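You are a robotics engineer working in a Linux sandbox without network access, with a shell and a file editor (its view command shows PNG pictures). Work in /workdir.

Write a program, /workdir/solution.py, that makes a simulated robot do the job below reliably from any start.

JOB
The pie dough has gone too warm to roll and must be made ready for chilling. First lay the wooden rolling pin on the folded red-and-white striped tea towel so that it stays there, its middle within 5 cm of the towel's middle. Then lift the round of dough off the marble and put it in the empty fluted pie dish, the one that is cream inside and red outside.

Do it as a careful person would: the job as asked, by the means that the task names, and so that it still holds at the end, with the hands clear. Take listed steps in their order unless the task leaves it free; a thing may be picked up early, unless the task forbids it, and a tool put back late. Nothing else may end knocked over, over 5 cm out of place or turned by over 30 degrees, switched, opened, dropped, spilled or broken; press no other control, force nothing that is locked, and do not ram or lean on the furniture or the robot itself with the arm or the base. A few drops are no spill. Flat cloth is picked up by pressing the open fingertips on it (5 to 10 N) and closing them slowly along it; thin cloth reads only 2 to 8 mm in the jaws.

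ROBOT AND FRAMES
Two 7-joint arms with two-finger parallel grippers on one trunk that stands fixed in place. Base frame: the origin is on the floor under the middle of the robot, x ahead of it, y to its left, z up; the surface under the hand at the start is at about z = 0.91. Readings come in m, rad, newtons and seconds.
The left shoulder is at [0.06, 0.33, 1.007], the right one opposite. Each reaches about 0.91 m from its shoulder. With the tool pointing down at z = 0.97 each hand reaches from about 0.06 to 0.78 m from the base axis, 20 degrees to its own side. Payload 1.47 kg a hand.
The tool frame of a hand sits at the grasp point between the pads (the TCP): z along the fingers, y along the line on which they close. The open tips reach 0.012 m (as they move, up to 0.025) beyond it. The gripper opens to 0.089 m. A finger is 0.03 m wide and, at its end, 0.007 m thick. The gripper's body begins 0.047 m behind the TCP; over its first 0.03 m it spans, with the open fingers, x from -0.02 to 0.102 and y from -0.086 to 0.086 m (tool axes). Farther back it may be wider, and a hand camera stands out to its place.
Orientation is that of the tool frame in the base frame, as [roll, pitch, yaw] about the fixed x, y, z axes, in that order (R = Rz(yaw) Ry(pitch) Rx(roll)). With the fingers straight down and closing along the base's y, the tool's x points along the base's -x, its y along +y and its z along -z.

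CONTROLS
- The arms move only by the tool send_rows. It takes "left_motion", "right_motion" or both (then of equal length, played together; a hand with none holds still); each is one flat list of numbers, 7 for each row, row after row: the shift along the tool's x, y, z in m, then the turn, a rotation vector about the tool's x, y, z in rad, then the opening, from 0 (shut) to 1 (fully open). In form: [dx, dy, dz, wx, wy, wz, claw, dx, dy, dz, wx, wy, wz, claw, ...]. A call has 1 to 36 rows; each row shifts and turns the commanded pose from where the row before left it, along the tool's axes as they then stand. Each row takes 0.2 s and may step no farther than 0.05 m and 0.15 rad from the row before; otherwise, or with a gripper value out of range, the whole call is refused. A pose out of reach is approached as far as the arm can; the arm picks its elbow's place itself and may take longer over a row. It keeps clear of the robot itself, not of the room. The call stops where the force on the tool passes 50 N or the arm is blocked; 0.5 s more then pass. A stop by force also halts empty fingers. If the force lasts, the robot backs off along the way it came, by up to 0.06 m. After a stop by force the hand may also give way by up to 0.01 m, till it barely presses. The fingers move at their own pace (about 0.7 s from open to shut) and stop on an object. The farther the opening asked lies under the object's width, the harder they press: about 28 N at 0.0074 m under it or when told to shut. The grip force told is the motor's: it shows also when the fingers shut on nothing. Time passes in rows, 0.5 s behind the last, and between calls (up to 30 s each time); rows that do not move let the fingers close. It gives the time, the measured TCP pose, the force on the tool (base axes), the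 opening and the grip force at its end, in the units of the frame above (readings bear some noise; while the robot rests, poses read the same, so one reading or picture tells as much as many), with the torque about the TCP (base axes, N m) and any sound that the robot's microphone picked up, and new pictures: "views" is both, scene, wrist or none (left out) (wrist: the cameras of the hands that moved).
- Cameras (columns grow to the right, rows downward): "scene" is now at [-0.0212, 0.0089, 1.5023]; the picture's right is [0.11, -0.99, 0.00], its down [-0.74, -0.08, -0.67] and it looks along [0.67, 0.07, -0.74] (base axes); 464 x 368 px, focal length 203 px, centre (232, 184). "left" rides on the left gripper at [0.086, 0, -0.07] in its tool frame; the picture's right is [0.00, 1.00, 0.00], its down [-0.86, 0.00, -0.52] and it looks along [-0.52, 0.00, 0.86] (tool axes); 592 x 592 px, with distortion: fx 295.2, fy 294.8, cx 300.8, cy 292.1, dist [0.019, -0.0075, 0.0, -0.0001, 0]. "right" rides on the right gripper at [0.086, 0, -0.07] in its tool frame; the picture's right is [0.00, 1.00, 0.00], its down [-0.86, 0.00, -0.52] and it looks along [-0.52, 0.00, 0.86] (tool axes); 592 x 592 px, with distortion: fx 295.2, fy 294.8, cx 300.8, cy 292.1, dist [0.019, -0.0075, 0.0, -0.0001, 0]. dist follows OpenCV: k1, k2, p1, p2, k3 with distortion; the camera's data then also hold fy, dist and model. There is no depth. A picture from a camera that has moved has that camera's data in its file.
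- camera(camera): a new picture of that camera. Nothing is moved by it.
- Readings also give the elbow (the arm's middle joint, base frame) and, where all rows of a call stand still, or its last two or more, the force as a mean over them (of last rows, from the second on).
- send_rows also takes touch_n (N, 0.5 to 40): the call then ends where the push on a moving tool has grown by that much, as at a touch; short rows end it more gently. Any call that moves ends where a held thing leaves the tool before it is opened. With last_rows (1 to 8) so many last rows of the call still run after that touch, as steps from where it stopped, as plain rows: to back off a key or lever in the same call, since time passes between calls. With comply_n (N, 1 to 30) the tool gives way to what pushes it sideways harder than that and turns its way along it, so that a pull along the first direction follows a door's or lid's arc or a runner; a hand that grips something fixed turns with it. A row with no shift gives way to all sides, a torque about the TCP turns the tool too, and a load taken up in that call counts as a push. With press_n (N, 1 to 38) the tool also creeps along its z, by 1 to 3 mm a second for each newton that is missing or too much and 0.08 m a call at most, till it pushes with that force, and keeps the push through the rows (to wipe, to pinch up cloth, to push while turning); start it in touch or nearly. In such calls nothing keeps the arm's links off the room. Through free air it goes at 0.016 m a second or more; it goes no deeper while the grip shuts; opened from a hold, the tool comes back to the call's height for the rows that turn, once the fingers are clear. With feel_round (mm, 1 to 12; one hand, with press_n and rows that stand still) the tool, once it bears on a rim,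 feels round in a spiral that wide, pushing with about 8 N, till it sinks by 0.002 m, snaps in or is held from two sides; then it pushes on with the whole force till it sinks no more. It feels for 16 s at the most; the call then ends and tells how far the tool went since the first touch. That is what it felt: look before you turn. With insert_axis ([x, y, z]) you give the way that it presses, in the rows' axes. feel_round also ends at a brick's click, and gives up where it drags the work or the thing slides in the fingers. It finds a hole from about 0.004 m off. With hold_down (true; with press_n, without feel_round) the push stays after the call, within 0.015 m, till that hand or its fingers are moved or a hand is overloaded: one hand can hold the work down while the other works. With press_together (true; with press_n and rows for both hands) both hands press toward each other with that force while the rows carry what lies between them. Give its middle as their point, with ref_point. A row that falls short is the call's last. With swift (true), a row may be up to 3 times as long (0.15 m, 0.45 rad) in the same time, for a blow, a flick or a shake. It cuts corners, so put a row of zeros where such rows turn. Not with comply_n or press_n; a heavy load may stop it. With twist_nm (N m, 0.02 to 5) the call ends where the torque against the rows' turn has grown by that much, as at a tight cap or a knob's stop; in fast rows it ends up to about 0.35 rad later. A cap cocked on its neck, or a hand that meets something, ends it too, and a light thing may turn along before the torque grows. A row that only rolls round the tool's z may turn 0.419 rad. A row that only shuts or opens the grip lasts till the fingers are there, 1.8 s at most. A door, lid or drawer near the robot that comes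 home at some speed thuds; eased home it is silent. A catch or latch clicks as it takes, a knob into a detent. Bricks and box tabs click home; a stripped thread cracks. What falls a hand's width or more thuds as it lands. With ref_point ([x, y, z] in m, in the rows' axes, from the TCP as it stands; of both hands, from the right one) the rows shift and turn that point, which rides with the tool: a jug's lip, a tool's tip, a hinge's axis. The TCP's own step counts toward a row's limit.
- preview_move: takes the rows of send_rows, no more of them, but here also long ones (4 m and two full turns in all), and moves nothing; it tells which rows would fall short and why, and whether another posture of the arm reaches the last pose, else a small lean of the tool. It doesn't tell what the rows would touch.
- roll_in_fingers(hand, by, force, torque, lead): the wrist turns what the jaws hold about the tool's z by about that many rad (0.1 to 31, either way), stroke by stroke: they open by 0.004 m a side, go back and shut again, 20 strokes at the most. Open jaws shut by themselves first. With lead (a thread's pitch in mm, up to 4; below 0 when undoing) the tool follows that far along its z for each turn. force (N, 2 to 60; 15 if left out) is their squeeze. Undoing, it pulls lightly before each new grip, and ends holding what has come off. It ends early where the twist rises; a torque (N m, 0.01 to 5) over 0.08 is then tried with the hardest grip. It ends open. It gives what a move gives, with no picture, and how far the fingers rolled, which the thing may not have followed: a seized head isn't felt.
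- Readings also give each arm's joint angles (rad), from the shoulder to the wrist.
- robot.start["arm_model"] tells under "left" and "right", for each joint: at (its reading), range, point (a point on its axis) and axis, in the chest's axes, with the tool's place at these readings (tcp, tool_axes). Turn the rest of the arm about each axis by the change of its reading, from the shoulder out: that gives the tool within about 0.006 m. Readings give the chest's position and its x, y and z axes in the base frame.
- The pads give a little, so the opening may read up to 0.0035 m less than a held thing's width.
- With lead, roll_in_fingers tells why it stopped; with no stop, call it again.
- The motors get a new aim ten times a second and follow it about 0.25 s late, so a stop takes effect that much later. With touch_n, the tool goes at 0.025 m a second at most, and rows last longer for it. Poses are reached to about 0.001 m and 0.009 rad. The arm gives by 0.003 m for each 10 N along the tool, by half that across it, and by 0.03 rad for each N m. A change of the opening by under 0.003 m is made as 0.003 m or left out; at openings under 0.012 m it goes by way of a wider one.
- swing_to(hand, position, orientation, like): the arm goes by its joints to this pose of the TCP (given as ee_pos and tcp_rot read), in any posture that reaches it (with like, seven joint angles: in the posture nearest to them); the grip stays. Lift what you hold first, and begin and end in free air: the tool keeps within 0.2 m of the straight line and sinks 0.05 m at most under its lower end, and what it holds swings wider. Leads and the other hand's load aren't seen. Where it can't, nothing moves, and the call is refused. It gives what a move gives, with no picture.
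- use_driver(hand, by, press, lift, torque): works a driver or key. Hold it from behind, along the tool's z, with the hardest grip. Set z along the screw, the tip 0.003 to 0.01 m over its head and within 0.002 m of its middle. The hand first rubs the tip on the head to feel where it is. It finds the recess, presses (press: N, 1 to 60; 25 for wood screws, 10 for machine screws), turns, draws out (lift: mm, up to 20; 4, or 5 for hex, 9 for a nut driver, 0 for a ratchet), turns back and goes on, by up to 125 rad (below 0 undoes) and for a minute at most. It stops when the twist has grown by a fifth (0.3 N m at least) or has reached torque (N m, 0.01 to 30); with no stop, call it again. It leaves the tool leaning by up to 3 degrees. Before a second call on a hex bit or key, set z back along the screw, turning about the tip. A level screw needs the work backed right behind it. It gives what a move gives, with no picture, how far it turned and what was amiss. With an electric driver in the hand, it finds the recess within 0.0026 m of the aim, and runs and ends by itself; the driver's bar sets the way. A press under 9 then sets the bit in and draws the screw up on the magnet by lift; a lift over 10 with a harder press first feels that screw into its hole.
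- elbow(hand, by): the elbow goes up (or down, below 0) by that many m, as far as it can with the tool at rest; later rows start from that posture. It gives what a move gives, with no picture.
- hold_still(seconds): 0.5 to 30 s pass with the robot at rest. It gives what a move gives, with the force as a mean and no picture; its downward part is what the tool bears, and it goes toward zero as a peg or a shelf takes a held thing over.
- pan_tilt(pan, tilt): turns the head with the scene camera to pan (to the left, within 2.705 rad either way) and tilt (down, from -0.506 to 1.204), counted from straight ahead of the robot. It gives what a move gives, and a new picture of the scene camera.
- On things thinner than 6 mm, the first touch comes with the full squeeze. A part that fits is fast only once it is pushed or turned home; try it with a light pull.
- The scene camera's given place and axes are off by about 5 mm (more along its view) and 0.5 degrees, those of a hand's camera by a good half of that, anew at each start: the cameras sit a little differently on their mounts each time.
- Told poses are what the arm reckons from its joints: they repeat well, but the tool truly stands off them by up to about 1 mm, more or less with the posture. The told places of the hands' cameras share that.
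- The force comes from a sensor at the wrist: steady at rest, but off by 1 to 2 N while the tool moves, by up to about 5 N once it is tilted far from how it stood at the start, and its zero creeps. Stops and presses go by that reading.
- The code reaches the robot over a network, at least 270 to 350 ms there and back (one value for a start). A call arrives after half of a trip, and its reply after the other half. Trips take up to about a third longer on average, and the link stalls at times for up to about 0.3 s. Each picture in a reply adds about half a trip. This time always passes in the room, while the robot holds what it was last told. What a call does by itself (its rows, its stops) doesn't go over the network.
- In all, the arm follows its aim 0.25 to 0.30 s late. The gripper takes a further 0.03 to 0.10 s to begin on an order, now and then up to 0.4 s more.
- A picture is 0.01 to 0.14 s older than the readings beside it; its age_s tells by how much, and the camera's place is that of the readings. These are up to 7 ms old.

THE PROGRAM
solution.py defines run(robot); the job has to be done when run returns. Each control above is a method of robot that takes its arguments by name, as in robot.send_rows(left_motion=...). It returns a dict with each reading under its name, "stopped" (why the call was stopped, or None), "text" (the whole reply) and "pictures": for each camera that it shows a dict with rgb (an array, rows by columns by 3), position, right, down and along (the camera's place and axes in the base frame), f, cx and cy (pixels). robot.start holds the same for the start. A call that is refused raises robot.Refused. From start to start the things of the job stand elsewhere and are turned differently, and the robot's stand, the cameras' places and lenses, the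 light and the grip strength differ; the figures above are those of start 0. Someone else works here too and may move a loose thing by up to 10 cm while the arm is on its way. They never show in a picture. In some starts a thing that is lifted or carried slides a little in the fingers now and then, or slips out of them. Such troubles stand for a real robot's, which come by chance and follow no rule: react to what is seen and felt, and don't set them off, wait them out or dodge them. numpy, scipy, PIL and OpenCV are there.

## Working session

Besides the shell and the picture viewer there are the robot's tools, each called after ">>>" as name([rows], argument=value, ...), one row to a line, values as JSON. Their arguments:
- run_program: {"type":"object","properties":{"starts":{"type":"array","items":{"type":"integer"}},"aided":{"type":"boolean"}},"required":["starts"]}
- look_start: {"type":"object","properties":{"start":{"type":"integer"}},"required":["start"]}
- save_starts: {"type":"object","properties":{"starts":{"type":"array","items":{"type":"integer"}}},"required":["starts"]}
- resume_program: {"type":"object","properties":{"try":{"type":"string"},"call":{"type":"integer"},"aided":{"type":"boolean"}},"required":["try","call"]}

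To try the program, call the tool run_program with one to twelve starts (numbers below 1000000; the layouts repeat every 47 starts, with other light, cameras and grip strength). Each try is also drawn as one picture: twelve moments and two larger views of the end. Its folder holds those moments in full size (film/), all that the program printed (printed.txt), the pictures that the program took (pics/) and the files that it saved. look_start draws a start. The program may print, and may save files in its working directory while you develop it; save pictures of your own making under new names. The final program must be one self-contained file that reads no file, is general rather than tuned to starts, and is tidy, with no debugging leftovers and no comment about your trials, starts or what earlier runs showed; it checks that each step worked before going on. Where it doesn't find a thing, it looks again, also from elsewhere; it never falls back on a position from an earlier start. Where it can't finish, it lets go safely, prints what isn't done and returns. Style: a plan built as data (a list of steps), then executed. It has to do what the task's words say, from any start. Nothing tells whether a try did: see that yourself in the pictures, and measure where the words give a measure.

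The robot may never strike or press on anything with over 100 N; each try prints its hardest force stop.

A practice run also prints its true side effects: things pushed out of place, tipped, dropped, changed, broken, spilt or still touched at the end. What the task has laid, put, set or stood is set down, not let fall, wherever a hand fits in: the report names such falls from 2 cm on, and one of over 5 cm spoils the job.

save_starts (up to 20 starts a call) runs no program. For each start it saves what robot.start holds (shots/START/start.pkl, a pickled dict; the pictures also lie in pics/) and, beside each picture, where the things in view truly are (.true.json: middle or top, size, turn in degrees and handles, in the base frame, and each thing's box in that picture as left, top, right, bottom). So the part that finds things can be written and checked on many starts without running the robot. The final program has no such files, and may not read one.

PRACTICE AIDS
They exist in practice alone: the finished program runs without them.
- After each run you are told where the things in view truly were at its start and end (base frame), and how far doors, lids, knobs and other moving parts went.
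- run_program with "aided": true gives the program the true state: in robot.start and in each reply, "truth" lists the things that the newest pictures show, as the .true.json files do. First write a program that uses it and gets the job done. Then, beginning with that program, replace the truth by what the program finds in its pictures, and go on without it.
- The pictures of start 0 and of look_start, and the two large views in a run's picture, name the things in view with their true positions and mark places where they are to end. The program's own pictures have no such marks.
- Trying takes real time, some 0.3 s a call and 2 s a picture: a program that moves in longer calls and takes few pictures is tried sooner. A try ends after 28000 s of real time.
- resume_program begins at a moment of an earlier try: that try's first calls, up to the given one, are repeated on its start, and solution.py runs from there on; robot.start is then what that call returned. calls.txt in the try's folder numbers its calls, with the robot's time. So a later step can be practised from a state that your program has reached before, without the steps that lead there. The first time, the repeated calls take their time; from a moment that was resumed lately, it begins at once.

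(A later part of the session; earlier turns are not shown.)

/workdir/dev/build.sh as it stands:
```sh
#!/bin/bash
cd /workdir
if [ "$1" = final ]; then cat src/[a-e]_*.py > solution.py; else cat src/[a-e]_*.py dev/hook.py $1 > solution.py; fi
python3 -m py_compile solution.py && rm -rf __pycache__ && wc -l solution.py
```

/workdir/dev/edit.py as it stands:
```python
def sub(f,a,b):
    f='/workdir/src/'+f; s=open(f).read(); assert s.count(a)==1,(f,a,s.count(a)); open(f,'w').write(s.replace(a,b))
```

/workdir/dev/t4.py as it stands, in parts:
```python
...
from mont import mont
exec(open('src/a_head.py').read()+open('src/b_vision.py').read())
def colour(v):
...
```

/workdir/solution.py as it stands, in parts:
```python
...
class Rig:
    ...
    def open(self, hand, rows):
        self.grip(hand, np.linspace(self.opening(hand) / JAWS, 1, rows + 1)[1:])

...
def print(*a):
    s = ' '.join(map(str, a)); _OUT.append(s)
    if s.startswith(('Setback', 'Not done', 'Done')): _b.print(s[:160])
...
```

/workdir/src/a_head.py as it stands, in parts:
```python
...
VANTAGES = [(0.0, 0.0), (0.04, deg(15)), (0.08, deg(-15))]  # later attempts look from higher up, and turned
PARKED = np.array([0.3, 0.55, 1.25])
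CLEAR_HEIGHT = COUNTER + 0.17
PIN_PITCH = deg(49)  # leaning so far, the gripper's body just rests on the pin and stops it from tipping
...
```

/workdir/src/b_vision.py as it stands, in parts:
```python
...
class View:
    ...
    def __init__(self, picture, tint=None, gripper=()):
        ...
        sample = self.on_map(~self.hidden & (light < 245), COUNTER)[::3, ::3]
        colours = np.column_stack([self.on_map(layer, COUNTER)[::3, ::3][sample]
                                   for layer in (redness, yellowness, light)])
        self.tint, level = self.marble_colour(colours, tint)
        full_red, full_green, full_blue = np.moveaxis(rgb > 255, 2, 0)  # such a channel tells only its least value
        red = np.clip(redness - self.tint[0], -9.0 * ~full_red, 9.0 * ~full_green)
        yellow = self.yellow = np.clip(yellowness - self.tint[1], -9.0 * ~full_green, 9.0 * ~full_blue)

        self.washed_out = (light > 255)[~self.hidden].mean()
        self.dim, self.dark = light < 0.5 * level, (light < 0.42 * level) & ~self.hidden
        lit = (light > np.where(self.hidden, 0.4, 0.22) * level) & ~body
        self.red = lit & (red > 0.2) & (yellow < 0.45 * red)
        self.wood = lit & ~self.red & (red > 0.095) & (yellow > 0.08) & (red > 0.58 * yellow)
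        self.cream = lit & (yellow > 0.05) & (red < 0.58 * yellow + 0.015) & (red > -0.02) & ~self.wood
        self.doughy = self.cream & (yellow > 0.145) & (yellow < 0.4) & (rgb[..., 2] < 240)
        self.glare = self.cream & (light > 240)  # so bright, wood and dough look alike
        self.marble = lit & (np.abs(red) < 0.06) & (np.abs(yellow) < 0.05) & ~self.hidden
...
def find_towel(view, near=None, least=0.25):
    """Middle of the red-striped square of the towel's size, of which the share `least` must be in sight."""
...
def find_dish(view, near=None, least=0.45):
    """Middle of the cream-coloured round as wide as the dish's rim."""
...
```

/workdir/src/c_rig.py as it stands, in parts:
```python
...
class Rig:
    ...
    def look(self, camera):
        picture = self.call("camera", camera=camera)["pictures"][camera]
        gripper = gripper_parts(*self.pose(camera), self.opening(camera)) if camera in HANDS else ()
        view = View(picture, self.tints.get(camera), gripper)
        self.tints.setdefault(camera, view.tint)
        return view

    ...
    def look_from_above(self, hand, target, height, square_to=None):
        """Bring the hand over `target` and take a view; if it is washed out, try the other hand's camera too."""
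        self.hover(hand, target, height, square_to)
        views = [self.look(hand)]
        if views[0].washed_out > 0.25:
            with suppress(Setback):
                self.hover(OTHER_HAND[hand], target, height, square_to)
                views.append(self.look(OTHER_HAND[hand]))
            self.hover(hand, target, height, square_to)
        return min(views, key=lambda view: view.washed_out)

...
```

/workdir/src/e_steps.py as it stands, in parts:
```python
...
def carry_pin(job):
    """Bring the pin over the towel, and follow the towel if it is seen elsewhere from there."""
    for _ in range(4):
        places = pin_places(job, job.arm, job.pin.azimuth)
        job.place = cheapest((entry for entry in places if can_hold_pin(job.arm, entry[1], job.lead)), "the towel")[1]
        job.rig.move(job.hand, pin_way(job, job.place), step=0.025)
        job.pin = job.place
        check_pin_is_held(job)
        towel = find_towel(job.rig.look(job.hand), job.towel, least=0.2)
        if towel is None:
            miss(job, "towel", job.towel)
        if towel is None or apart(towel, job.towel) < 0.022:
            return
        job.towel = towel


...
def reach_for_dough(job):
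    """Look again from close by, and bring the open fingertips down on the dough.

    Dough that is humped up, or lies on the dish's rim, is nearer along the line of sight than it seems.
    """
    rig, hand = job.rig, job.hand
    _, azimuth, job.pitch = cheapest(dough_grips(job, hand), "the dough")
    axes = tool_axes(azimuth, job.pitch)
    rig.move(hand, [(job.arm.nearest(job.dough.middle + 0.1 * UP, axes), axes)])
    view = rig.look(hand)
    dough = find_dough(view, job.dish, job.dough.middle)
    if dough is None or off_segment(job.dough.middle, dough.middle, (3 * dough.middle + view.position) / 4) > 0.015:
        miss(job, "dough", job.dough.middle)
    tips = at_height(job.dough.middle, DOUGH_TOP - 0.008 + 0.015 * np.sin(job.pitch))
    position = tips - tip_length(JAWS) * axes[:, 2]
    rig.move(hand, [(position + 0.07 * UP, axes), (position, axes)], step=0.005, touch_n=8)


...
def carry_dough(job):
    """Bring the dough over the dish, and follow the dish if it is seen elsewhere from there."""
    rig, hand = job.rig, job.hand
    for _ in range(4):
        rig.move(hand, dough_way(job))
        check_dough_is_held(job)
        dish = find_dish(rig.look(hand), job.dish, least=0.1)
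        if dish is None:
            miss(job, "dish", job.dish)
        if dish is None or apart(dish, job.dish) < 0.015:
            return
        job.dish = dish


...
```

```bash
cd /workdir && cat src/d_plan.py && cat dev/hook.py && ls
```

```text
# ---------------------------------------------------------------- choosing how to hold and lay things

def pin_grip(pin, lead):
    """The pose that holds the pin with its middle `lead` ahead of the pads, the tips just off what it lies on."""
    axes = tool_axes(pin.azimuth, PIN_PITCH + pin.rise)
    above = tip_depth(2 * PIN_RADIUS, PIN_PITCH) - PIN_RADIUS + 0.002
    return pin.slid(-lead).middle - axes[:, 2] * above / np.cos(PIN_PITCH), axes


def can_hold_pin(arm, pin, lead, spare=0.0):
    """Whether the arm reaches the pin as it lies and lifted, even if it lay farther by `spare`."""
    position, axes = pin_grip(pin, lead)
    position = position + spare * heading(arm.bearing(position))
    return (abs(wrap(pin.azimuth - arm.bearing(position))) < deg(115)
            and arm.reaches(np.array([position, position + 0.04 * UP]), axes[:, 2]).all())


def crowding(job, pin):
    """How much too near a pin comes to the other things."""
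    cells = np.clip(np.round((pin.spine()[:, :2] - MAP_CORNER) / CELL).astype(int), 0, np.array(MAP_X.shape) - 1)
    return max(0.0, 0.06 - job.clutter[cells[:, 0], cells[:, 1]].min())


def pin_places(job, arm, start_azimuth):
    """Ways for the pin to lie on the towel, as (cost, pin), the best first; it must leave the dough free."""
    places, outward = [], arm.bearing(job.towel)
    for azimuth, short in product(start_azimuth + deg(np.arange(-135, 136, 5)), (0, 0.01, 0.02, 0.027, 0.034)):
        if abs(wrap(azimuth - outward)) < deg(90):
            pin = Pin(at_height(job.towel - short * heading(outward), TOWEL_TOP + PIN_RADIUS), azimuth, 0.0)
            cost = 5 * (short / 0.02) ** 2 + 3 * abs(azimuth - start_azimuth) + 400 * crowding(job, pin)
            cost += sum(200 * max(0, 0.35 - abs(np.sin(azimuth - blocked))) for blocked in job.blocked)
            if job.dough is not None:
                cost += 400 * max(0, 0.13 - off_segment(pin.spine(), job.dough.middle, job.dough.middle).min())
            if job.dough is not None and job.dish is not None:
                cost += 200 * max(0, 0.1 - off_segment(pin.spine(), job.dough.middle, job.dish).min())
            places.append((cost, pin))
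    return sorted(places, key=lambda place: place[0])


def pin_grips(job, hands):
    """Ways to hold the pin that also reach the towel, as (cost, hand, pin pointing away from the wrist, lead)."""
    for hand, turn in product(hands, (0, np.pi)):
        arm, pin = job.rig.arms[hand], job.pin.toward(job.pin.azimuth + turn)
        leads = [lead for lead in (0.03, 0.05, 0.07, 0.09, 0.11) if can_hold_pin(arm, pin, lead, 0.005)]
        places = pin_places(job, arm, pin.azimuth) if leads else []
        for lead in leads:
            cost = next((cost for cost, place in places if can_hold_pin(arm, place, lead, 0.015)), None)
            if cost is not None:
                yield cost + 150 * lead + 5 * abs(wrap(pin.azimuth - arm.bearing(pin.middle))), hand, pin, lead


def pin_way(job, place):
    """Poses that carry the pin to just over `place`: low, unless there are things in the way."""
    def pins(haste, height):
        return [Pin(at_height(job.pin.middle + part * (place.middle - job.pin.middle), height),
                    job.pin.azimuth + min(1, haste * part) * wrap(place.azimuth - job.pin.azimuth), PIN_CARRY_RISE)
                for part in np.linspace(0, 1, 7)]

    haste = min((1.0, 1.5, 2.0), key=lambda haste: sum(crowding(job, pin) for pin in pins(haste, PIN_CARRY)))
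    way = pins(haste, PIN_CARRY)
    if max(crowding(job, pin) for pin in way[2:]) > 0.05:
        way = pins(haste, PIN_CARRY_HIGH) + way[-1:]
    return [(job.arm.nearest(position, axes), axes) for position, axes in (pin_grip(pin, job.lead) for pin in way)]


def least_pitch(arm, place, azimuth):
    """The most upright hand that reaches a place and just above it; None if none does."""
    for pitch in deg(np.arange(0, 47, 2)):
        if arm.reaches(np.array([place, place + 0.04 * UP]), heading(azimuth, pitch - np.pi / 2)).all():
            return pitch
    return None


def dough_grips(job, hand):
    """Ways for a hand to pinch the dough, as (cost, azimuth, pitch).

    Best is upright and across its narrow side; at the dish's rim the jaws must close along the rim, not on it.
    """
    arm, middle = job.rig.arms[hand], at_height(job.dough.middle, PINCH_HEIGHT)
    at_rim = abs(apart(middle, job.dish) - DISH_RADIUS) < 0.08
    for azimuth in arm.bearing(middle) + deg(np.arange(-100, 101, 5)):
        pitch = least_pitch(arm, middle, azimuth)
        if pitch is not None:
            cost = 2 * pitch + 0.3 * np.sin(azimuth - job.dough.azimuth) ** 2
            fingers = middle + np.outer([-0.07, 0.07], heading(azimuth + np.pi / 2))
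            cost += 20 * max(0, 0.045 - off_segment(job.pin.spine(), *fingers).min())
            cost += 5 * at_rim * np.sin(azimuth - bearing(middle - job.dish)) ** 2
            yield cost, azimuth, pitch


def dough_places(job, hand, start_azimuth):
    """Ways for a hand to hold the dough down in the dish, as (cost, position, azimuth, pitch)."""
    arm = job.rig.arms[hand]
    for short in (0.0, 0.01, 0.02, 0.03):
        position = at_height(job.dish - short * heading(arm.bearing(job.dish)), RELEASE_HEIGHT)
        for azimuth in arm.bearing(job.dish) + deg(np.arange(-100, 101, 10)):
            pitch = least_pitch(arm, position, azimuth)
            if pitch is not None:
                cost = 0.7 * pitch + 0.1 * abs(wrap(azimuth - start_azimuth)) + 130 * short ** 2
                yield cost, position, azimuth, pitch


def cheapest(choices, what):
    choice = min(choices, key=lambda entry: entry[0], default=None)
    if choice is None:
        raise Setback(f"{what} is out of reach")
    return choice


def choose_dough_hand(job):
    choices = []
    for hand in HANDS:
        grip = min(dough_grips(job, hand), default=None)
        if grip is not None:
            choices += [(grip[0] + place[0], hand) for place in dough_places(job, hand, grip[1])]
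    return cheapest(choices, "the dough or the dish")[1]



# ======== development hook (not part of the final program) ========
import json as _json, time as _time
import builtins as _b
_OUT = []
def print(*a):
    s = ' '.join(map(str, a)); _OUT.append(s)
    if s.startswith(('Setback', 'Not done', 'Done')): _b.print(s[:160])
_T = {}; _LOG = []; _N = [0]; _HELP = [False]
_NAMES = {"pin": "rolling pin", "towel": "folded tea towel", "dough": "pie dough", "dish": "pie dish"}
def _note(rep):
    tr = rep.get("truth")
    if tr:
        if isinstance(tr, dict): tr = tr.get("things", tr)
        for t in tr:
            if t["name"] in _NAMES.values(): _T[t["name"]] = dict(t, at=rep.get("time"))
_call = Rig.call
_STEP = [""]
def _logged(self, control, **a):
    rep = _call(self, control, **a); _N[0] += 1; _note(rep)
    r = self.readings
    h = a.get("hand") or next((x for x in HANDS if x + "_motion" in a), None) or (control == "hold_still" and min(HANDS, key=lambda x: r[x + "_ee_pos"][2]))
    _LOG.append({"call": _N[0], "control": control, "step": _STEP[0], "pics": list(rep.get("pictures") or []), "truth": dict(_T),
                 "hands": {x: [r[x + "_ee_pos"], r[x + "_tcp_rot"], r[x + "_gripper_width"], r[x + "_joint angles"], r[x + "_elbow"], r[x + "_grasp_force"], r[x + "_ft_force"]] for x in HANDS}})
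    if h:
        print("   %2d t%5.1f %s %s p%s F%s w%.4f g%.1f e%.2f q%s %s" % (_N[0], r["time"], control[:5], h[0], np.round(r[h + "_ee_pos"], 3), np.round(r[h + "_ft_force"], 1), r[h + "_gripper_width"], r[h + "_grasp_force"], r[h + "_elbow"][2], np.round(r[h + "_joint angles"], 1), (rep["stopped"] or "")[:90]))
    return rep
Rig.call = _logged
def _state(job):
    out = []
    for k, name in _NAMES.items():
        e = getattr(job, k); t = _T.get(name)
        if e is None: out.append(k + " None"); continue
        m = getattr(e, "middle", e)
        s = k + " " + (str(np.round(1000 * (m - t["centre"])).astype(int)[:3 if k == "pin" else 2]) if t else str(m.round(3)))
        if k == "pin":
            s += " az%.1f r%.1f" % (np.degrees(e.azimuth), np.degrees(e.rise))
            if t: s += " (%.0f z%s)" % (t["yaw"], t["foot_top_z"])
        if k == "dough" and t: s += " az%.0f (%s top %.3f)" % (np.degrees(e.azimuth), t["centre"], t["top_z"])
        out.append(s)
    return " | ".join(out) + (" | pitch %.0f" % np.degrees(job.pitch) if job.pitch is not None else " | lead %s" % job.lead)
def _wrap(f):
    def g(job, *a, **k):
        t = _time.process_time(); _STEP[0] = f.__name__
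        try:
            r = f(job, *a, **k); return r
        finally:
            print("%s@%d [%.1fs] %s" % (f.__name__, _N[0], _time.process_time() - t, _state(job)))
    return g
def _helped(f, key, make):
    def g(view, *a, **k):
        e = f(view, *a, **k); t = _T.get(_NAMES[key])
        if not t or not _HELP[0]: return e
        v = view[-1] if isinstance(view, list) else view
        tol = 0.05 if v.position[2] > 1.49 and v.position[0] < 0.1 else 0.025 if f.__name__ == "find_pin" else 0.012
        err = None if e is None else getattr(e, "middle", e) - t["centre"]
        if err is None or np.hypot(*err[:2]) > tol or (f.__name__ == "fit_pin" and abs(err[2]) > 0.007):
            print("      HELP", f.__name__, _N[0], None if err is None else np.round(1000 * err))
            e = make(t)
            if f.__name__ == "fit_pin": e = e.toward(a[0].azimuth)
        return e
    return g
def _tp(t): return Pin(np.array(t["centre"]), deg(t["yaw"]), 0.0).toward(1.57)._replace(rise=deg(4) if 0.937 < t["centre"][2] < 0.945 else 0.0)
find_towel = _helped(find_towel, "towel", lambda t: at_height(t["centre"], TOWEL_TOP))
find_dish = _helped(find_dish, "dish", lambda t: at_height(t["centre"], DISH_FLOOR))
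find_dough = _helped(find_dough, "dough", lambda t: Dough(at_height(t["centre"], DOUGH_TOP), deg(90)))
find_pin = _helped(find_pin, "pin", _tp)
fit_pin = _helped(fit_pin, "pin", _tp)
survey = _wrap(survey)
PLAN = [g._replace(steps=[_wrap(s) for s in g.steps], is_met=_wrap(g.is_met)) for g in PLAN]
ATTEMPTS = 6
_run = run
def run(robot):
    _T.clear(); _LOG.clear(); _N[0] = 0; _note(robot.start)
    try:
        _run(robot)
    finally:
        open("debug.txt", "w").write("\n".join(_OUT) + "\n"); _OUT.clear()
        _json.dump(_LOG, open("log.json", "w"), default=lambda o: np.asarray(o).tolist())
dev
pics
runs
shots
solution.py
src
start0
```

```bash
cd /workdir/dev && cp -r ../src /tmp/src_backup && python3 - <<'EOF'
from edit import sub
sub('a_head.py', '''PARKED = np.array([0.3, 0.55, 1.25])
''', '''WASHED_OUT = 0.25  # with more than this share of its pixels at full brightness, a picture is not to be trusted
PARKED = np.array([0.3, 0.55, 1.25])
''')
sub('b_vision.py', '''self.washed_out = (light > 255)[~self.hidden].mean()''', '''self.clipped = (light > 255)[~self.hidden].mean()''')
sub('c_rig.py', '''if views[0].washed_out > 0.25:''', '''if views[0].clipped > WASHED_OUT:''')
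sub('c_rig.py', '''key=lambda view: view.washed_out)''', '''key=lambda view: view.clipped)''')
sub('e_steps.py', '''        towel = find_towel(job.rig.look(job.hand), job.towel, least=0.2)
        if towel is None:
''', '''        view = job.rig.look(job.hand)
        towel = job.towel if view.clipped > WASHED_OUT else find_towel(view, job.towel, least=0.2)
        if towel is None:
''')
sub('e_steps.py', '''        dish = find_dish(rig.look(hand), job.dish, least=0.1)
''', '''        view = rig.look(hand)
        dish = job.dish if view.clipped > WASHED_OUT else find_dish(view, job.dish, least=0.1)
''')
EOF
cd /workdir && grep -n "washed_out" -r src dev/*.py | head; awk 'length>120' src/*.py; dev/build.sh; python3 -m pyflakes src/../solution.py 2>&1 | head; ls runs | tail -5
```

```text
dev/x9.py:20:        v = _look(self, camera); print("      look", camera, "washed %.2f" % v.washed_out); return v
1139 solution.py
python3.13: No module named pyflakes
038_start151
038_start152
038_start153
038_start154
038_start155
```

>>> run_program(starts=[116,156,157,158])

```text
start 116: the program ran to its end; ended at 233 s after 98 calls; force stops 0; side effects: none; picture: runs/039_start116/film.png
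truly, at the start (base frame, m): rolling pin middle [0.564, -0.281, 0.942], turned -92.0 degrees; folded tea towel middle [0.892, -0.064, 0.918], turned 177.0 degrees; pie dough middle [0.562, -0.229, 0.918]; pie dish middle [0.443, 0.156, 0.932], turned -153.0 degrees
truly, at the end (base frame, m): rolling pin middle [0.896, -0.062, 0.947], turned -134.0 degrees; folded tea towel middle [0.893, -0.064, 0.918], turned 177.0 degrees; pie dough middle [0.443, 0.156, 0.929]; pie dish middle [0.443, 0.156, 0.932], turned -153.0 degrees; pastry strip middle [0.386, 0.546, 0.916]; pastry strip middle [0.433, 0.546, 0.916]; pastry strip middle [0.477, 0.549, 0.916]; pastry strip middle [0.526, 0.546, 0.916]; baking sheet middle [0.55, 0.548, 0.919], turned 0.0 degrees; front left hob knob middle [0.438, -0.778, 0.924], turned to 0.0 degrees (shut 0.0, open 180.0); pastry strip middle [0.574, 0.543, 0.916]
truly, parts that move: front left hob knob turns from 0 (shut) to 180 (open) degrees: 0 at the start, 0 to 0 on the way, 0 at the end; baking unit top drawer slides from 0 (shut) to 420 (open) mm: 0 at the start, 0 to 0 on the way, 0 at the end
Setback while trying to lay the rolling pin on the tea towel: the pin is not where it was.
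Done.

start 156: the program ran to its end; ended at 109 s after 49 calls; force stops 0; side effects: none; picture: runs/039_start156/film.png
truly, at the start (base frame, m): rolling pin middle [0.564, -0.131, 0.942], turned -92.0 degrees; folded tea towel middle [0.819, -0.076, 0.918], turned 89.0 degrees; pie dough middle [0.562, -0.079, 0.918]; pie dish middle [0.485, 0.299, 0.932], turned -87.0 degrees
truly, at the end (base frame, m): rolling pin middle [0.815, -0.075, 0.947], turned -106.0 degrees; folded tea towel middle [0.819, -0.076, 0.918], turned 89.0 degrees; pie dough middle [0.48, 0.294, 0.929]; pie dish middle [0.485, 0.299, 0.932], turned -87.0 degrees; front left hob knob middle [0.438, -0.628, 0.924], turned to 0.0 degrees (shut 0.0, open 180.0); pastry strip middle [0.386, 0.696, 0.916]; pastry strip middle [0.433, 0.696, 0.916]; back left hob knob middle [0.438, -0.718, 0.924], turned to 0.0 degrees (shut 0.0, open 180.0); pastry strip middle [0.477, 0.699, 0.916]; pastry strip middle [0.526, 0.696, 0.916]; oven mode dial middle [0.274, -0.562, 0.817], turned to 0.0 degrees (shut 0.0, open 270.0); back right hob knob middle [0.438, -0.808, 0.924], turned to 0.0 degrees (shut 0.0, open 180.0); baking sheet middle [0.55, 0.698, 0.919], turned 0.0 degrees
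truly, parts that move: front left hob knob turns from 0 (shut) to 180 (open) degrees: 0 at the start, 0 to 0 on the way, 0 at the end; back left hob knob turns from 0 (shut) to 180 (open) degrees: 0 at the start, 0 to 0 on the way, 0 at the end; oven mode dial turns from 0 (shut) to 270 (open) degrees: 0 at the start, 0 to 0 on the way, 0 at the end; back right hob knob turns from 0 (shut) to 180 (open) degrees: 0 at the start, 0 to 0 on the way, 0 at the end; baking unit top drawer slides from 0 (shut) to 420 (open) mm: 0 at the start, 0 to 0 on the way, 0 at the end; baking unit middle drawer slides from 0 (shut) to 420 (open) mm: 0 at the start, 0 to 0 on the way, 0 at the end
Done.

start 157: the program ran to its end; ended at 110 s after 49 calls; force stops 0; side effects: none; picture: runs/039_start157/film.png
truly, at the start (base frame, m): rolling pin middle [0.664, -0.131, 0.942], turned -92.0 degrees; folded tea towel middle [0.836, 0.021, 0.918], turned -10.0 degrees; pie dough middle [0.662, -0.079, 0.918]; pie dish middle [0.564, 0.377, 0.932], turned 178.0 degrees
truly, at the end (base frame, m): rolling pin middle [0.833, 0.021, 0.947], turned -66.0 degrees; folded tea towel middle [0.837, 0.02, 0.918], turned -10.0 degrees; pie dough middle [0.563, 0.38, 0.93]; pie dish middle [0.564, 0.377, 0.932], turned 178.0 degrees; pastry strip middle [0.486, 0.696, 0.916]; front left hob knob middle [0.538, -0.628, 0.924], turned to 0.0 degrees (shut 0.0, open 180.0); pastry strip middle [0.533, 0.696, 0.916]; back left hob knob middle [0.538, -0.718, 0.924], turned to 0.0 degrees (shut 0.0, open 180.0); oven mode dial middle [0.374, -0.562, 0.817], turned to 0.0 degrees (shut 0.0, open 270.0)
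truly, parts that move: front left hob knob turns from 0 (shut) to 180 (open) degrees: 0 at the start, 0 to 0 on the way, 0 at the end; back left hob knob turns from 0 (shut) to 180 (open) degrees: 0 at the start, 0 to 0 on the way, 0 at the end; oven mode dial turns from 0 (shut) to 270 (open) degrees: 0 at the start, 0 to 0 on the way, 0 at the end; baking unit top drawer slides from 0 (shut) to 420 (open) mm: 0 at the start, 0 to 0 on the way, 0 at the end
Done.

start 158: the program ran to its end; ended at 123 s after 53 calls; force stops 0; side effects: none; picture: runs/039_start158/film.png
truly, at the start (base frame, m): rolling pin middle [0.614, -0.181, 0.942], turned -91.0 degrees; folded tea towel middle [0.867, -0.025, 0.918], turned 122.0 degrees; pie dough middle [0.612, -0.129, 0.918]; pie dish middle [0.493, 0.282, 0.932], turned -78.0 degrees
truly, at the end (base frame, m): rolling pin middle [0.863, -0.02, 0.947], turned -50.0 degrees; folded tea towel middle [0.867, -0.025, 0.918], turned 122.0 degrees; pie dough middle [0.486, 0.279, 0.93]; pie dish middle [0.493, 0.282, 0.932], turned -78.0 degrees; pastry strip middle [0.436, 0.646, 0.916]; pastry strip middle [0.483, 0.646, 0.916]; front left hob knob middle [0.488, -0.678, 0.924], turned to 0.0 degrees (shut 0.0, open 180.0); pastry strip middle [0.527, 0.649, 0.916]; back left hob knob middle [0.488, -0.768, 0.924], turned to 0.0 degrees (shut 0.0, open 180.0); oven mode dial middle [0.324, -0.612, 0.817], turned to 0.0 degrees (shut 0.0, open 270.0); pastry strip middle [0.576, 0.646, 0.916]
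truly, parts that move: front left hob knob turns from 0 (shut) to 180 (open) degrees: 0 at the start, 0 to 0 on the way, 0 at the end; back left hob knob turns from 0 (shut) to 180 (open) degrees: 0 at the start, 0 to 0 on the way, 0 at the end; oven mode dial turns from 0 (shut) to 270 (open) degrees: 0 at the start, 0 to 0 on the way, 0 at the end; baking unit top drawer slides from 0 (shut) to 420 (open) mm: 0 at the start, 0 to 0 on the way, 0 at the end; baking unit middle drawer slides from 0 (shut) to 420 (open) mm: 0 at the start, 0 to 0 on the way, 0 at the end
Done.
```

```bash
cd /workdir && grep -v '^   ' runs/039_start116/debug.txt | cut -c1-200; ls runs/039_start116/pics | head -80
```

```text
survey@4 [0.8s] pin [ 0.557 -0.265  0.94 ] az84.0 r0.0 | towel [ 0.862 -0.052  0.927] | dough [ 0.519 -0.21   0.928] | dish [0.44  0.17  0.918] | lead None
pin_is_laid@4 [0.0s] pin [ 0.557 -0.265  0.94 ] az84.0 r0.0 | towel [ 0.862 -0.052  0.927] | dough [ 0.519 -0.21   0.928] | dish [0.44  0.17  0.918] | lead None
size_up_towel@13 [0.4s] pin [ 0.557 -0.265  0.94 ] az84.0 r0.0 | towel [ 0.89  -0.066  0.927] | dough [ 0.519 -0.21   0.928] | dish [0.44  0.17  0.918] | lead None
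size_up_pin@20 [0.7s] pin [ 0.565 -0.287  0.942] az88.3 r3.8 | towel [ 0.89  -0.066  0.927] | dough [ 0.563 -0.235  0.928] | dish [0.44  0.17  0.918] | lead 0.03
reach_for_pin@22 [0.1s] pin [ 0.565 -0.287  0.942] az88.3 r3.8 | towel [ 0.89  -0.066  0.927] | dough [ 0.563 -0.235  0.928] | dish [0.44  0.17  0.918] | lead 0.03
Setback while trying to lay the rolling pin on the tea towel: the pin is not where it was.
survey@26 [0.8s] pin [ 0.557 -0.265  0.94 ] az84.0 r0.0 | towel [ 0.862 -0.052  0.927] | dough [ 0.563 -0.235  0.928] | dish [0.44  0.17  0.918] | lead 0.03
pin_is_laid@26 [0.0s] pin [ 0.557 -0.265  0.94 ] az84.0 r0.0 | towel [ 0.862 -0.052  0.927] | dough [ 0.563 -0.235  0.928] | dish [0.44  0.17  0.918] | lead 0.03
size_up_towel@35 [0.4s] pin [ 0.557 -0.265  0.94 ] az84.0 r0.0 | towel [ 0.89  -0.066  0.927] | dough [ 0.563 -0.235  0.928] | dish [0.44  0.17  0.918] | lead 0.03
size_up_pin@42 [0.7s] pin [ 0.565 -0.287  0.942] az88.3 r3.7 | towel [ 0.89  -0.066  0.927] | dough [ 0.562 -0.23   0.928] | dish [0.44  0.17  0.918] | lead 0.03
reach_for_pin@46 [0.1s] pin [ 0.555 -0.286  0.942] az86.1 r3.9 | towel [ 0.89  -0.066  0.927] | dough [ 0.562 -0.23   0.928] | dish [0.44  0.17  0.918] | lead 0.03
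lift_pin@48 [0.0s] pin [ 0.555 -0.286  0.978] az86.1 r2.0 | towel [ 0.89  -0.066  0.927] | dough [ 0.562 -0.23   0.928] | dish [0.44  0.17  0.918] | lead 0.03
carry_pin@50 [0.1s] pin [ 0.89  -0.066  0.948] az46.1 r0.0 | towel [ 0.89  -0.066  0.927] | dough [ 0.562 -0.23   0.928] | dish [0.44  0.17  0.918] | lead 0.03
set_pin_down@53 [0.0s] pin [ 0.89  -0.066  0.948] az46.1 r0.0 | towel [ 0.89  -0.066  0.927] | dough [ 0.562 -0.23   0.928] | dish [0.44  0.17  0.918] | lead 0.03
pin_is_laid@60 [0.8s] pin [ 0.898 -0.065  0.948] az45.4 r-0.0 | towel [ 0.89  -0.066  0.927] | dough [ 0.562 -0.23   0.928] | dish [0.44  0.17  0.918] | lead 0.03
survey@63 [0.8s] pin [ 0.898 -0.065  0.948] az45.4 r-0.0 | towel [ 0.89  -0.066  0.927] | dough [ 0.549 -0.216  0.928] | dish [0.44  0.17  0.918] | lead 0.03
dough_is_in_dish@63 [0.0s] pin [ 0.898 -0.065  0.948] az45.4 r-0.0 | towel [ 0.89  -0.066  0.927] | dough [ 0.549 -0.216  0.928] | dish [0.44  0.17  0.918] | lead 0.03
size_up_dish@65 [0.1s] pin [ 0.898 -0.065  0.948] az45.4 r-0.0 | towel [ 0.89  -0.066  0.927] | dough [ 0.549 -0.216  0.928] | dish [0.443 0.153 0.918] | lead 0.03
size_up_dough@73 [0.2s] pin [ 0.898 -0.065  0.948] az45.4 r-0.0 | towel [ 0.89  -0.066  0.927] | dough [ 0.558 -0.232  0.928] | dish [0.443 0.153 0.918] | lead 0.03
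reach_for_dough@76 [0.1s] pin [ 0.898 -0.065  0.948] az45.4 r-0.0 | towel [ 0.89  -0.066  0.927] | dough [ 0.558 -0.232  0.928] | dish [0.443 0.153 0.918] | pitch 0
pinch_dough@78 [0.2s] pin [ 0.898 -0.065  0.948] az45.4 r-0.0 | towel [ 0.89  -0.066  0.927] | dough [ 0.558 -0.232  0.928] | dish [0.443 0.153 0.918] | pitch 0
lift_dough@79 [0.0s] pin [ 0.898 -0.065  0.948] az45.4 r-0.0 | towel [ 0.89  -0.066  0.927] | dough [ 0.558 -0.232  0.928] | dish [0.443 0.153 0.918] | pitch 0
carry_dough@81 [0.1s] pin [ 0.898 -0.065  0.948] az45.4 r-0.0 | towel [ 0.89  -0.066  0.927] | dough [ 0.558 -0.232  0.928] | dish [0.443 0.153 0.918] | pitch 0
set_dough_down@84 [0.1s] pin [ 0.898 -0.065  0.948] az45.4 r-0.0 | towel [ 0.89  -0.066  0.927] | dough [0.443 0.153 0.959] | dish [0.443 0.153 0.918] | pitch 0
dough_is_in_dish@87 [0.1s] pin [ 0.898 -0.065  0.948] az45.4 r-0.0 | towel [ 0.89  -0.066  0.927] | dough [0.442 0.152 0.928] | dish [0.444 0.154 0.918] | pitch 0
survey@90 [0.8s] pin [ 0.902 -0.049  0.94 ] az44.0 r0.0 | towel [ 0.862 -0.05   0.927] | dough [0.442 0.152 0.928] | dish [0.444 0.154 0.918] | pitch 0
pin_is_laid@97 [0.8s] pin [ 0.897 -0.066  0.948] az45.4 r-0.0 | towel [ 0.89  -0.066  0.927] | dough [0.442 0.152 0.928] | dish [0.444 0.154 0.918] | pitch 0
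Done.
000_left.json
000_left.png
000_right.json
000_right.png
000_scene.json
000_scene.png
004_scene.json
004_scene.png
005_scene.json
005_scene.png
006_scene.json
006_scene.png
007_scene.json
007_scene.png
009_right.json
009_right.png
013_left.json
013_left.png
019_right.json
019_right.png
023_left.json
023_left.png
028_right.json
028_right.png
032_scene.json
032_scene.png
033_scene.json
033_scene.png
034_scene.json
034_scene.png
035_scene.json
035_scene.png
037_right.json
037_right.png
041_left.json
041_left.png
046_right.json
046_right.png
051_left.json
051_left.png
056_right.json
056_right.png
065_right.json
065_right.png
072_right.json
072_right.png
076_left.json
076_left.png
081_scene.json
081_scene.png
082_scene.json
082_scene.png
084_left.json
084_left.png
088_right.json
088_right.png
091_left.json
091_left.png
096_right.json
096_right.png
104_right.json
104_right.png
111_left.json
111_left.png
114_scene.json
114_scene.png
115_scene.json
115_scene.png
117_right.json
117_right.png
120_left.json
120_left.png
```

View /workdir/runs/039_start116/film.png

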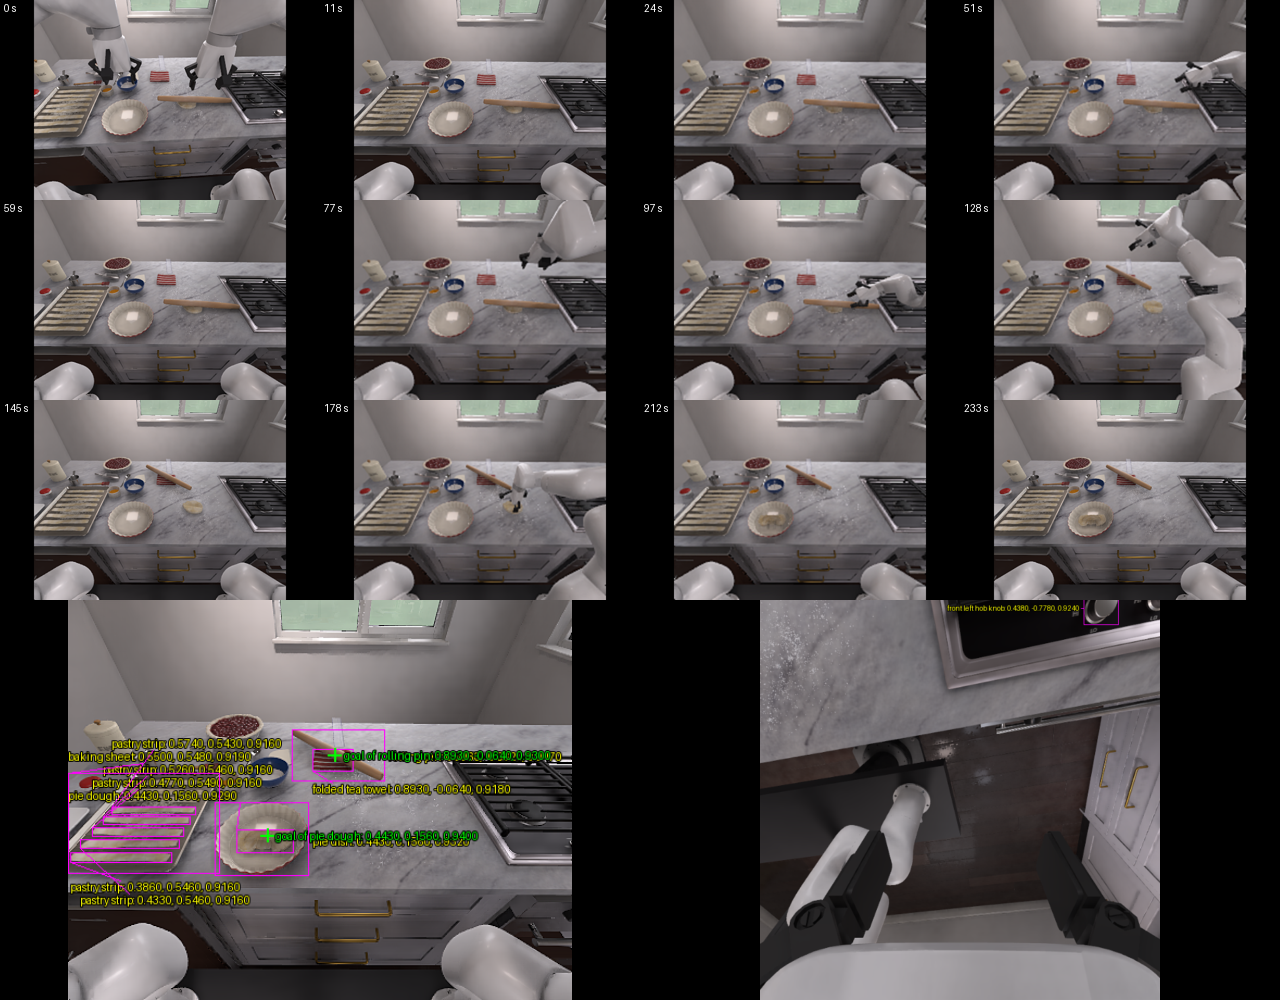

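```bash
cd /workdir && sed -i 's/v.washed_out/v.clipped/' dev/x9.py && dev/build.sh final && awk 'length>120' solution.py; grep -nE "open\(|truth|debug|start [0-9]|trial|TODO|import " solution.py; python3 - <<'EOF'
import ast, re
src = open('/workdir/solution.py').read()
tree = ast.parse(src)
names = set()
for node in ast.walk(tree):
    if isinstance(node, (ast.FunctionDef, ast.ClassDef)): names.add(node.name)
for node in tree.body:
    if isinstance(node, ast.Assign):
        for t in node.targets:
            for n in ast.walk(t):
                if isinstance(n, ast.Name): names.add(n.id)
for node in ast.walk(tree):
    if isinstance(node, ast.Attribute) and isinstance(node.ctx, ast.Store): names.add(node.attr)
print("used only once:", [n for n in names if len(re.findall(r'\b'+n+r'\b', src)) < 2])
EOF
grep -n "#" solution.py | cut -c1-160; md5sum solution.py; cp solution.py dev/final_candidate.py
```

```text
1059 solution.py
7:from collections import namedtuple
8:from contextlib import suppress
9:from itertools import product
11:import cv2
12:import numpy as np
13:from scipy.spatial.transform import Rotation
572:    def open(self, hand, rows):
880:    job.rig.open(job.hand, rows=8)
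984:    rig.open(hand, rows=5)
1013:        rig.open(hand, rows=5)
used only once: []
20:# Sizes of the things.
27:# Sizes of the robot.
33:# How the job is done.
35:VANTAGES = [(0.0, 0.0), (0.04, deg(15)), (0.08, deg(-15))]  # later attempts look from higher up, and turned
36:WASHED_OUT = 0.25  # with more than this share of its pixels at full brightness, a picture is not to be trusted
39:PIN_PITCH = deg(49)  # leaning so far, the gripper's body just rests on the pin and stops it from tipping
44:# The map of the counter: rows run along x, columns along y.
62:# ---------------------------------------------------------------- geometry
162:# ---------------------------------------------------------------- seeing
230:        full_red, full_green, full_blue = np.moveaxis(rgb > 255, 2, 0)  # such a channel tells only its least value
241:        self.glare = self.cream & (light > 240)  # so bright, wood and dough look alike
483:# ---------------------------------------------------------------- the robot
629:# ---------------------------------------------------------------- choosing how to hold and lay things
747:# ---------------------------------------------------------------- looking round
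756:        self.blocked = []  # directions in which the pin would not go down on the towel
757:        self.missed = {}  # where a close look last failed to find a thing
764:# Where to look from: the head with its pan, or a hand over a spot of the counter.
802:# ---------------------------------------------------------------- steps for the pin
835:        job.pin = pin.slid((job.pin.middle - pin.middle) @ pin.axis)  # lengthwise, go by the look from above
893:# ---------------------------------------------------------------- steps for the dough
1017:# ---------------------------------------------------------------- the plan
df7ae5230e34b6a814539e0c599769e0  solution.py
```

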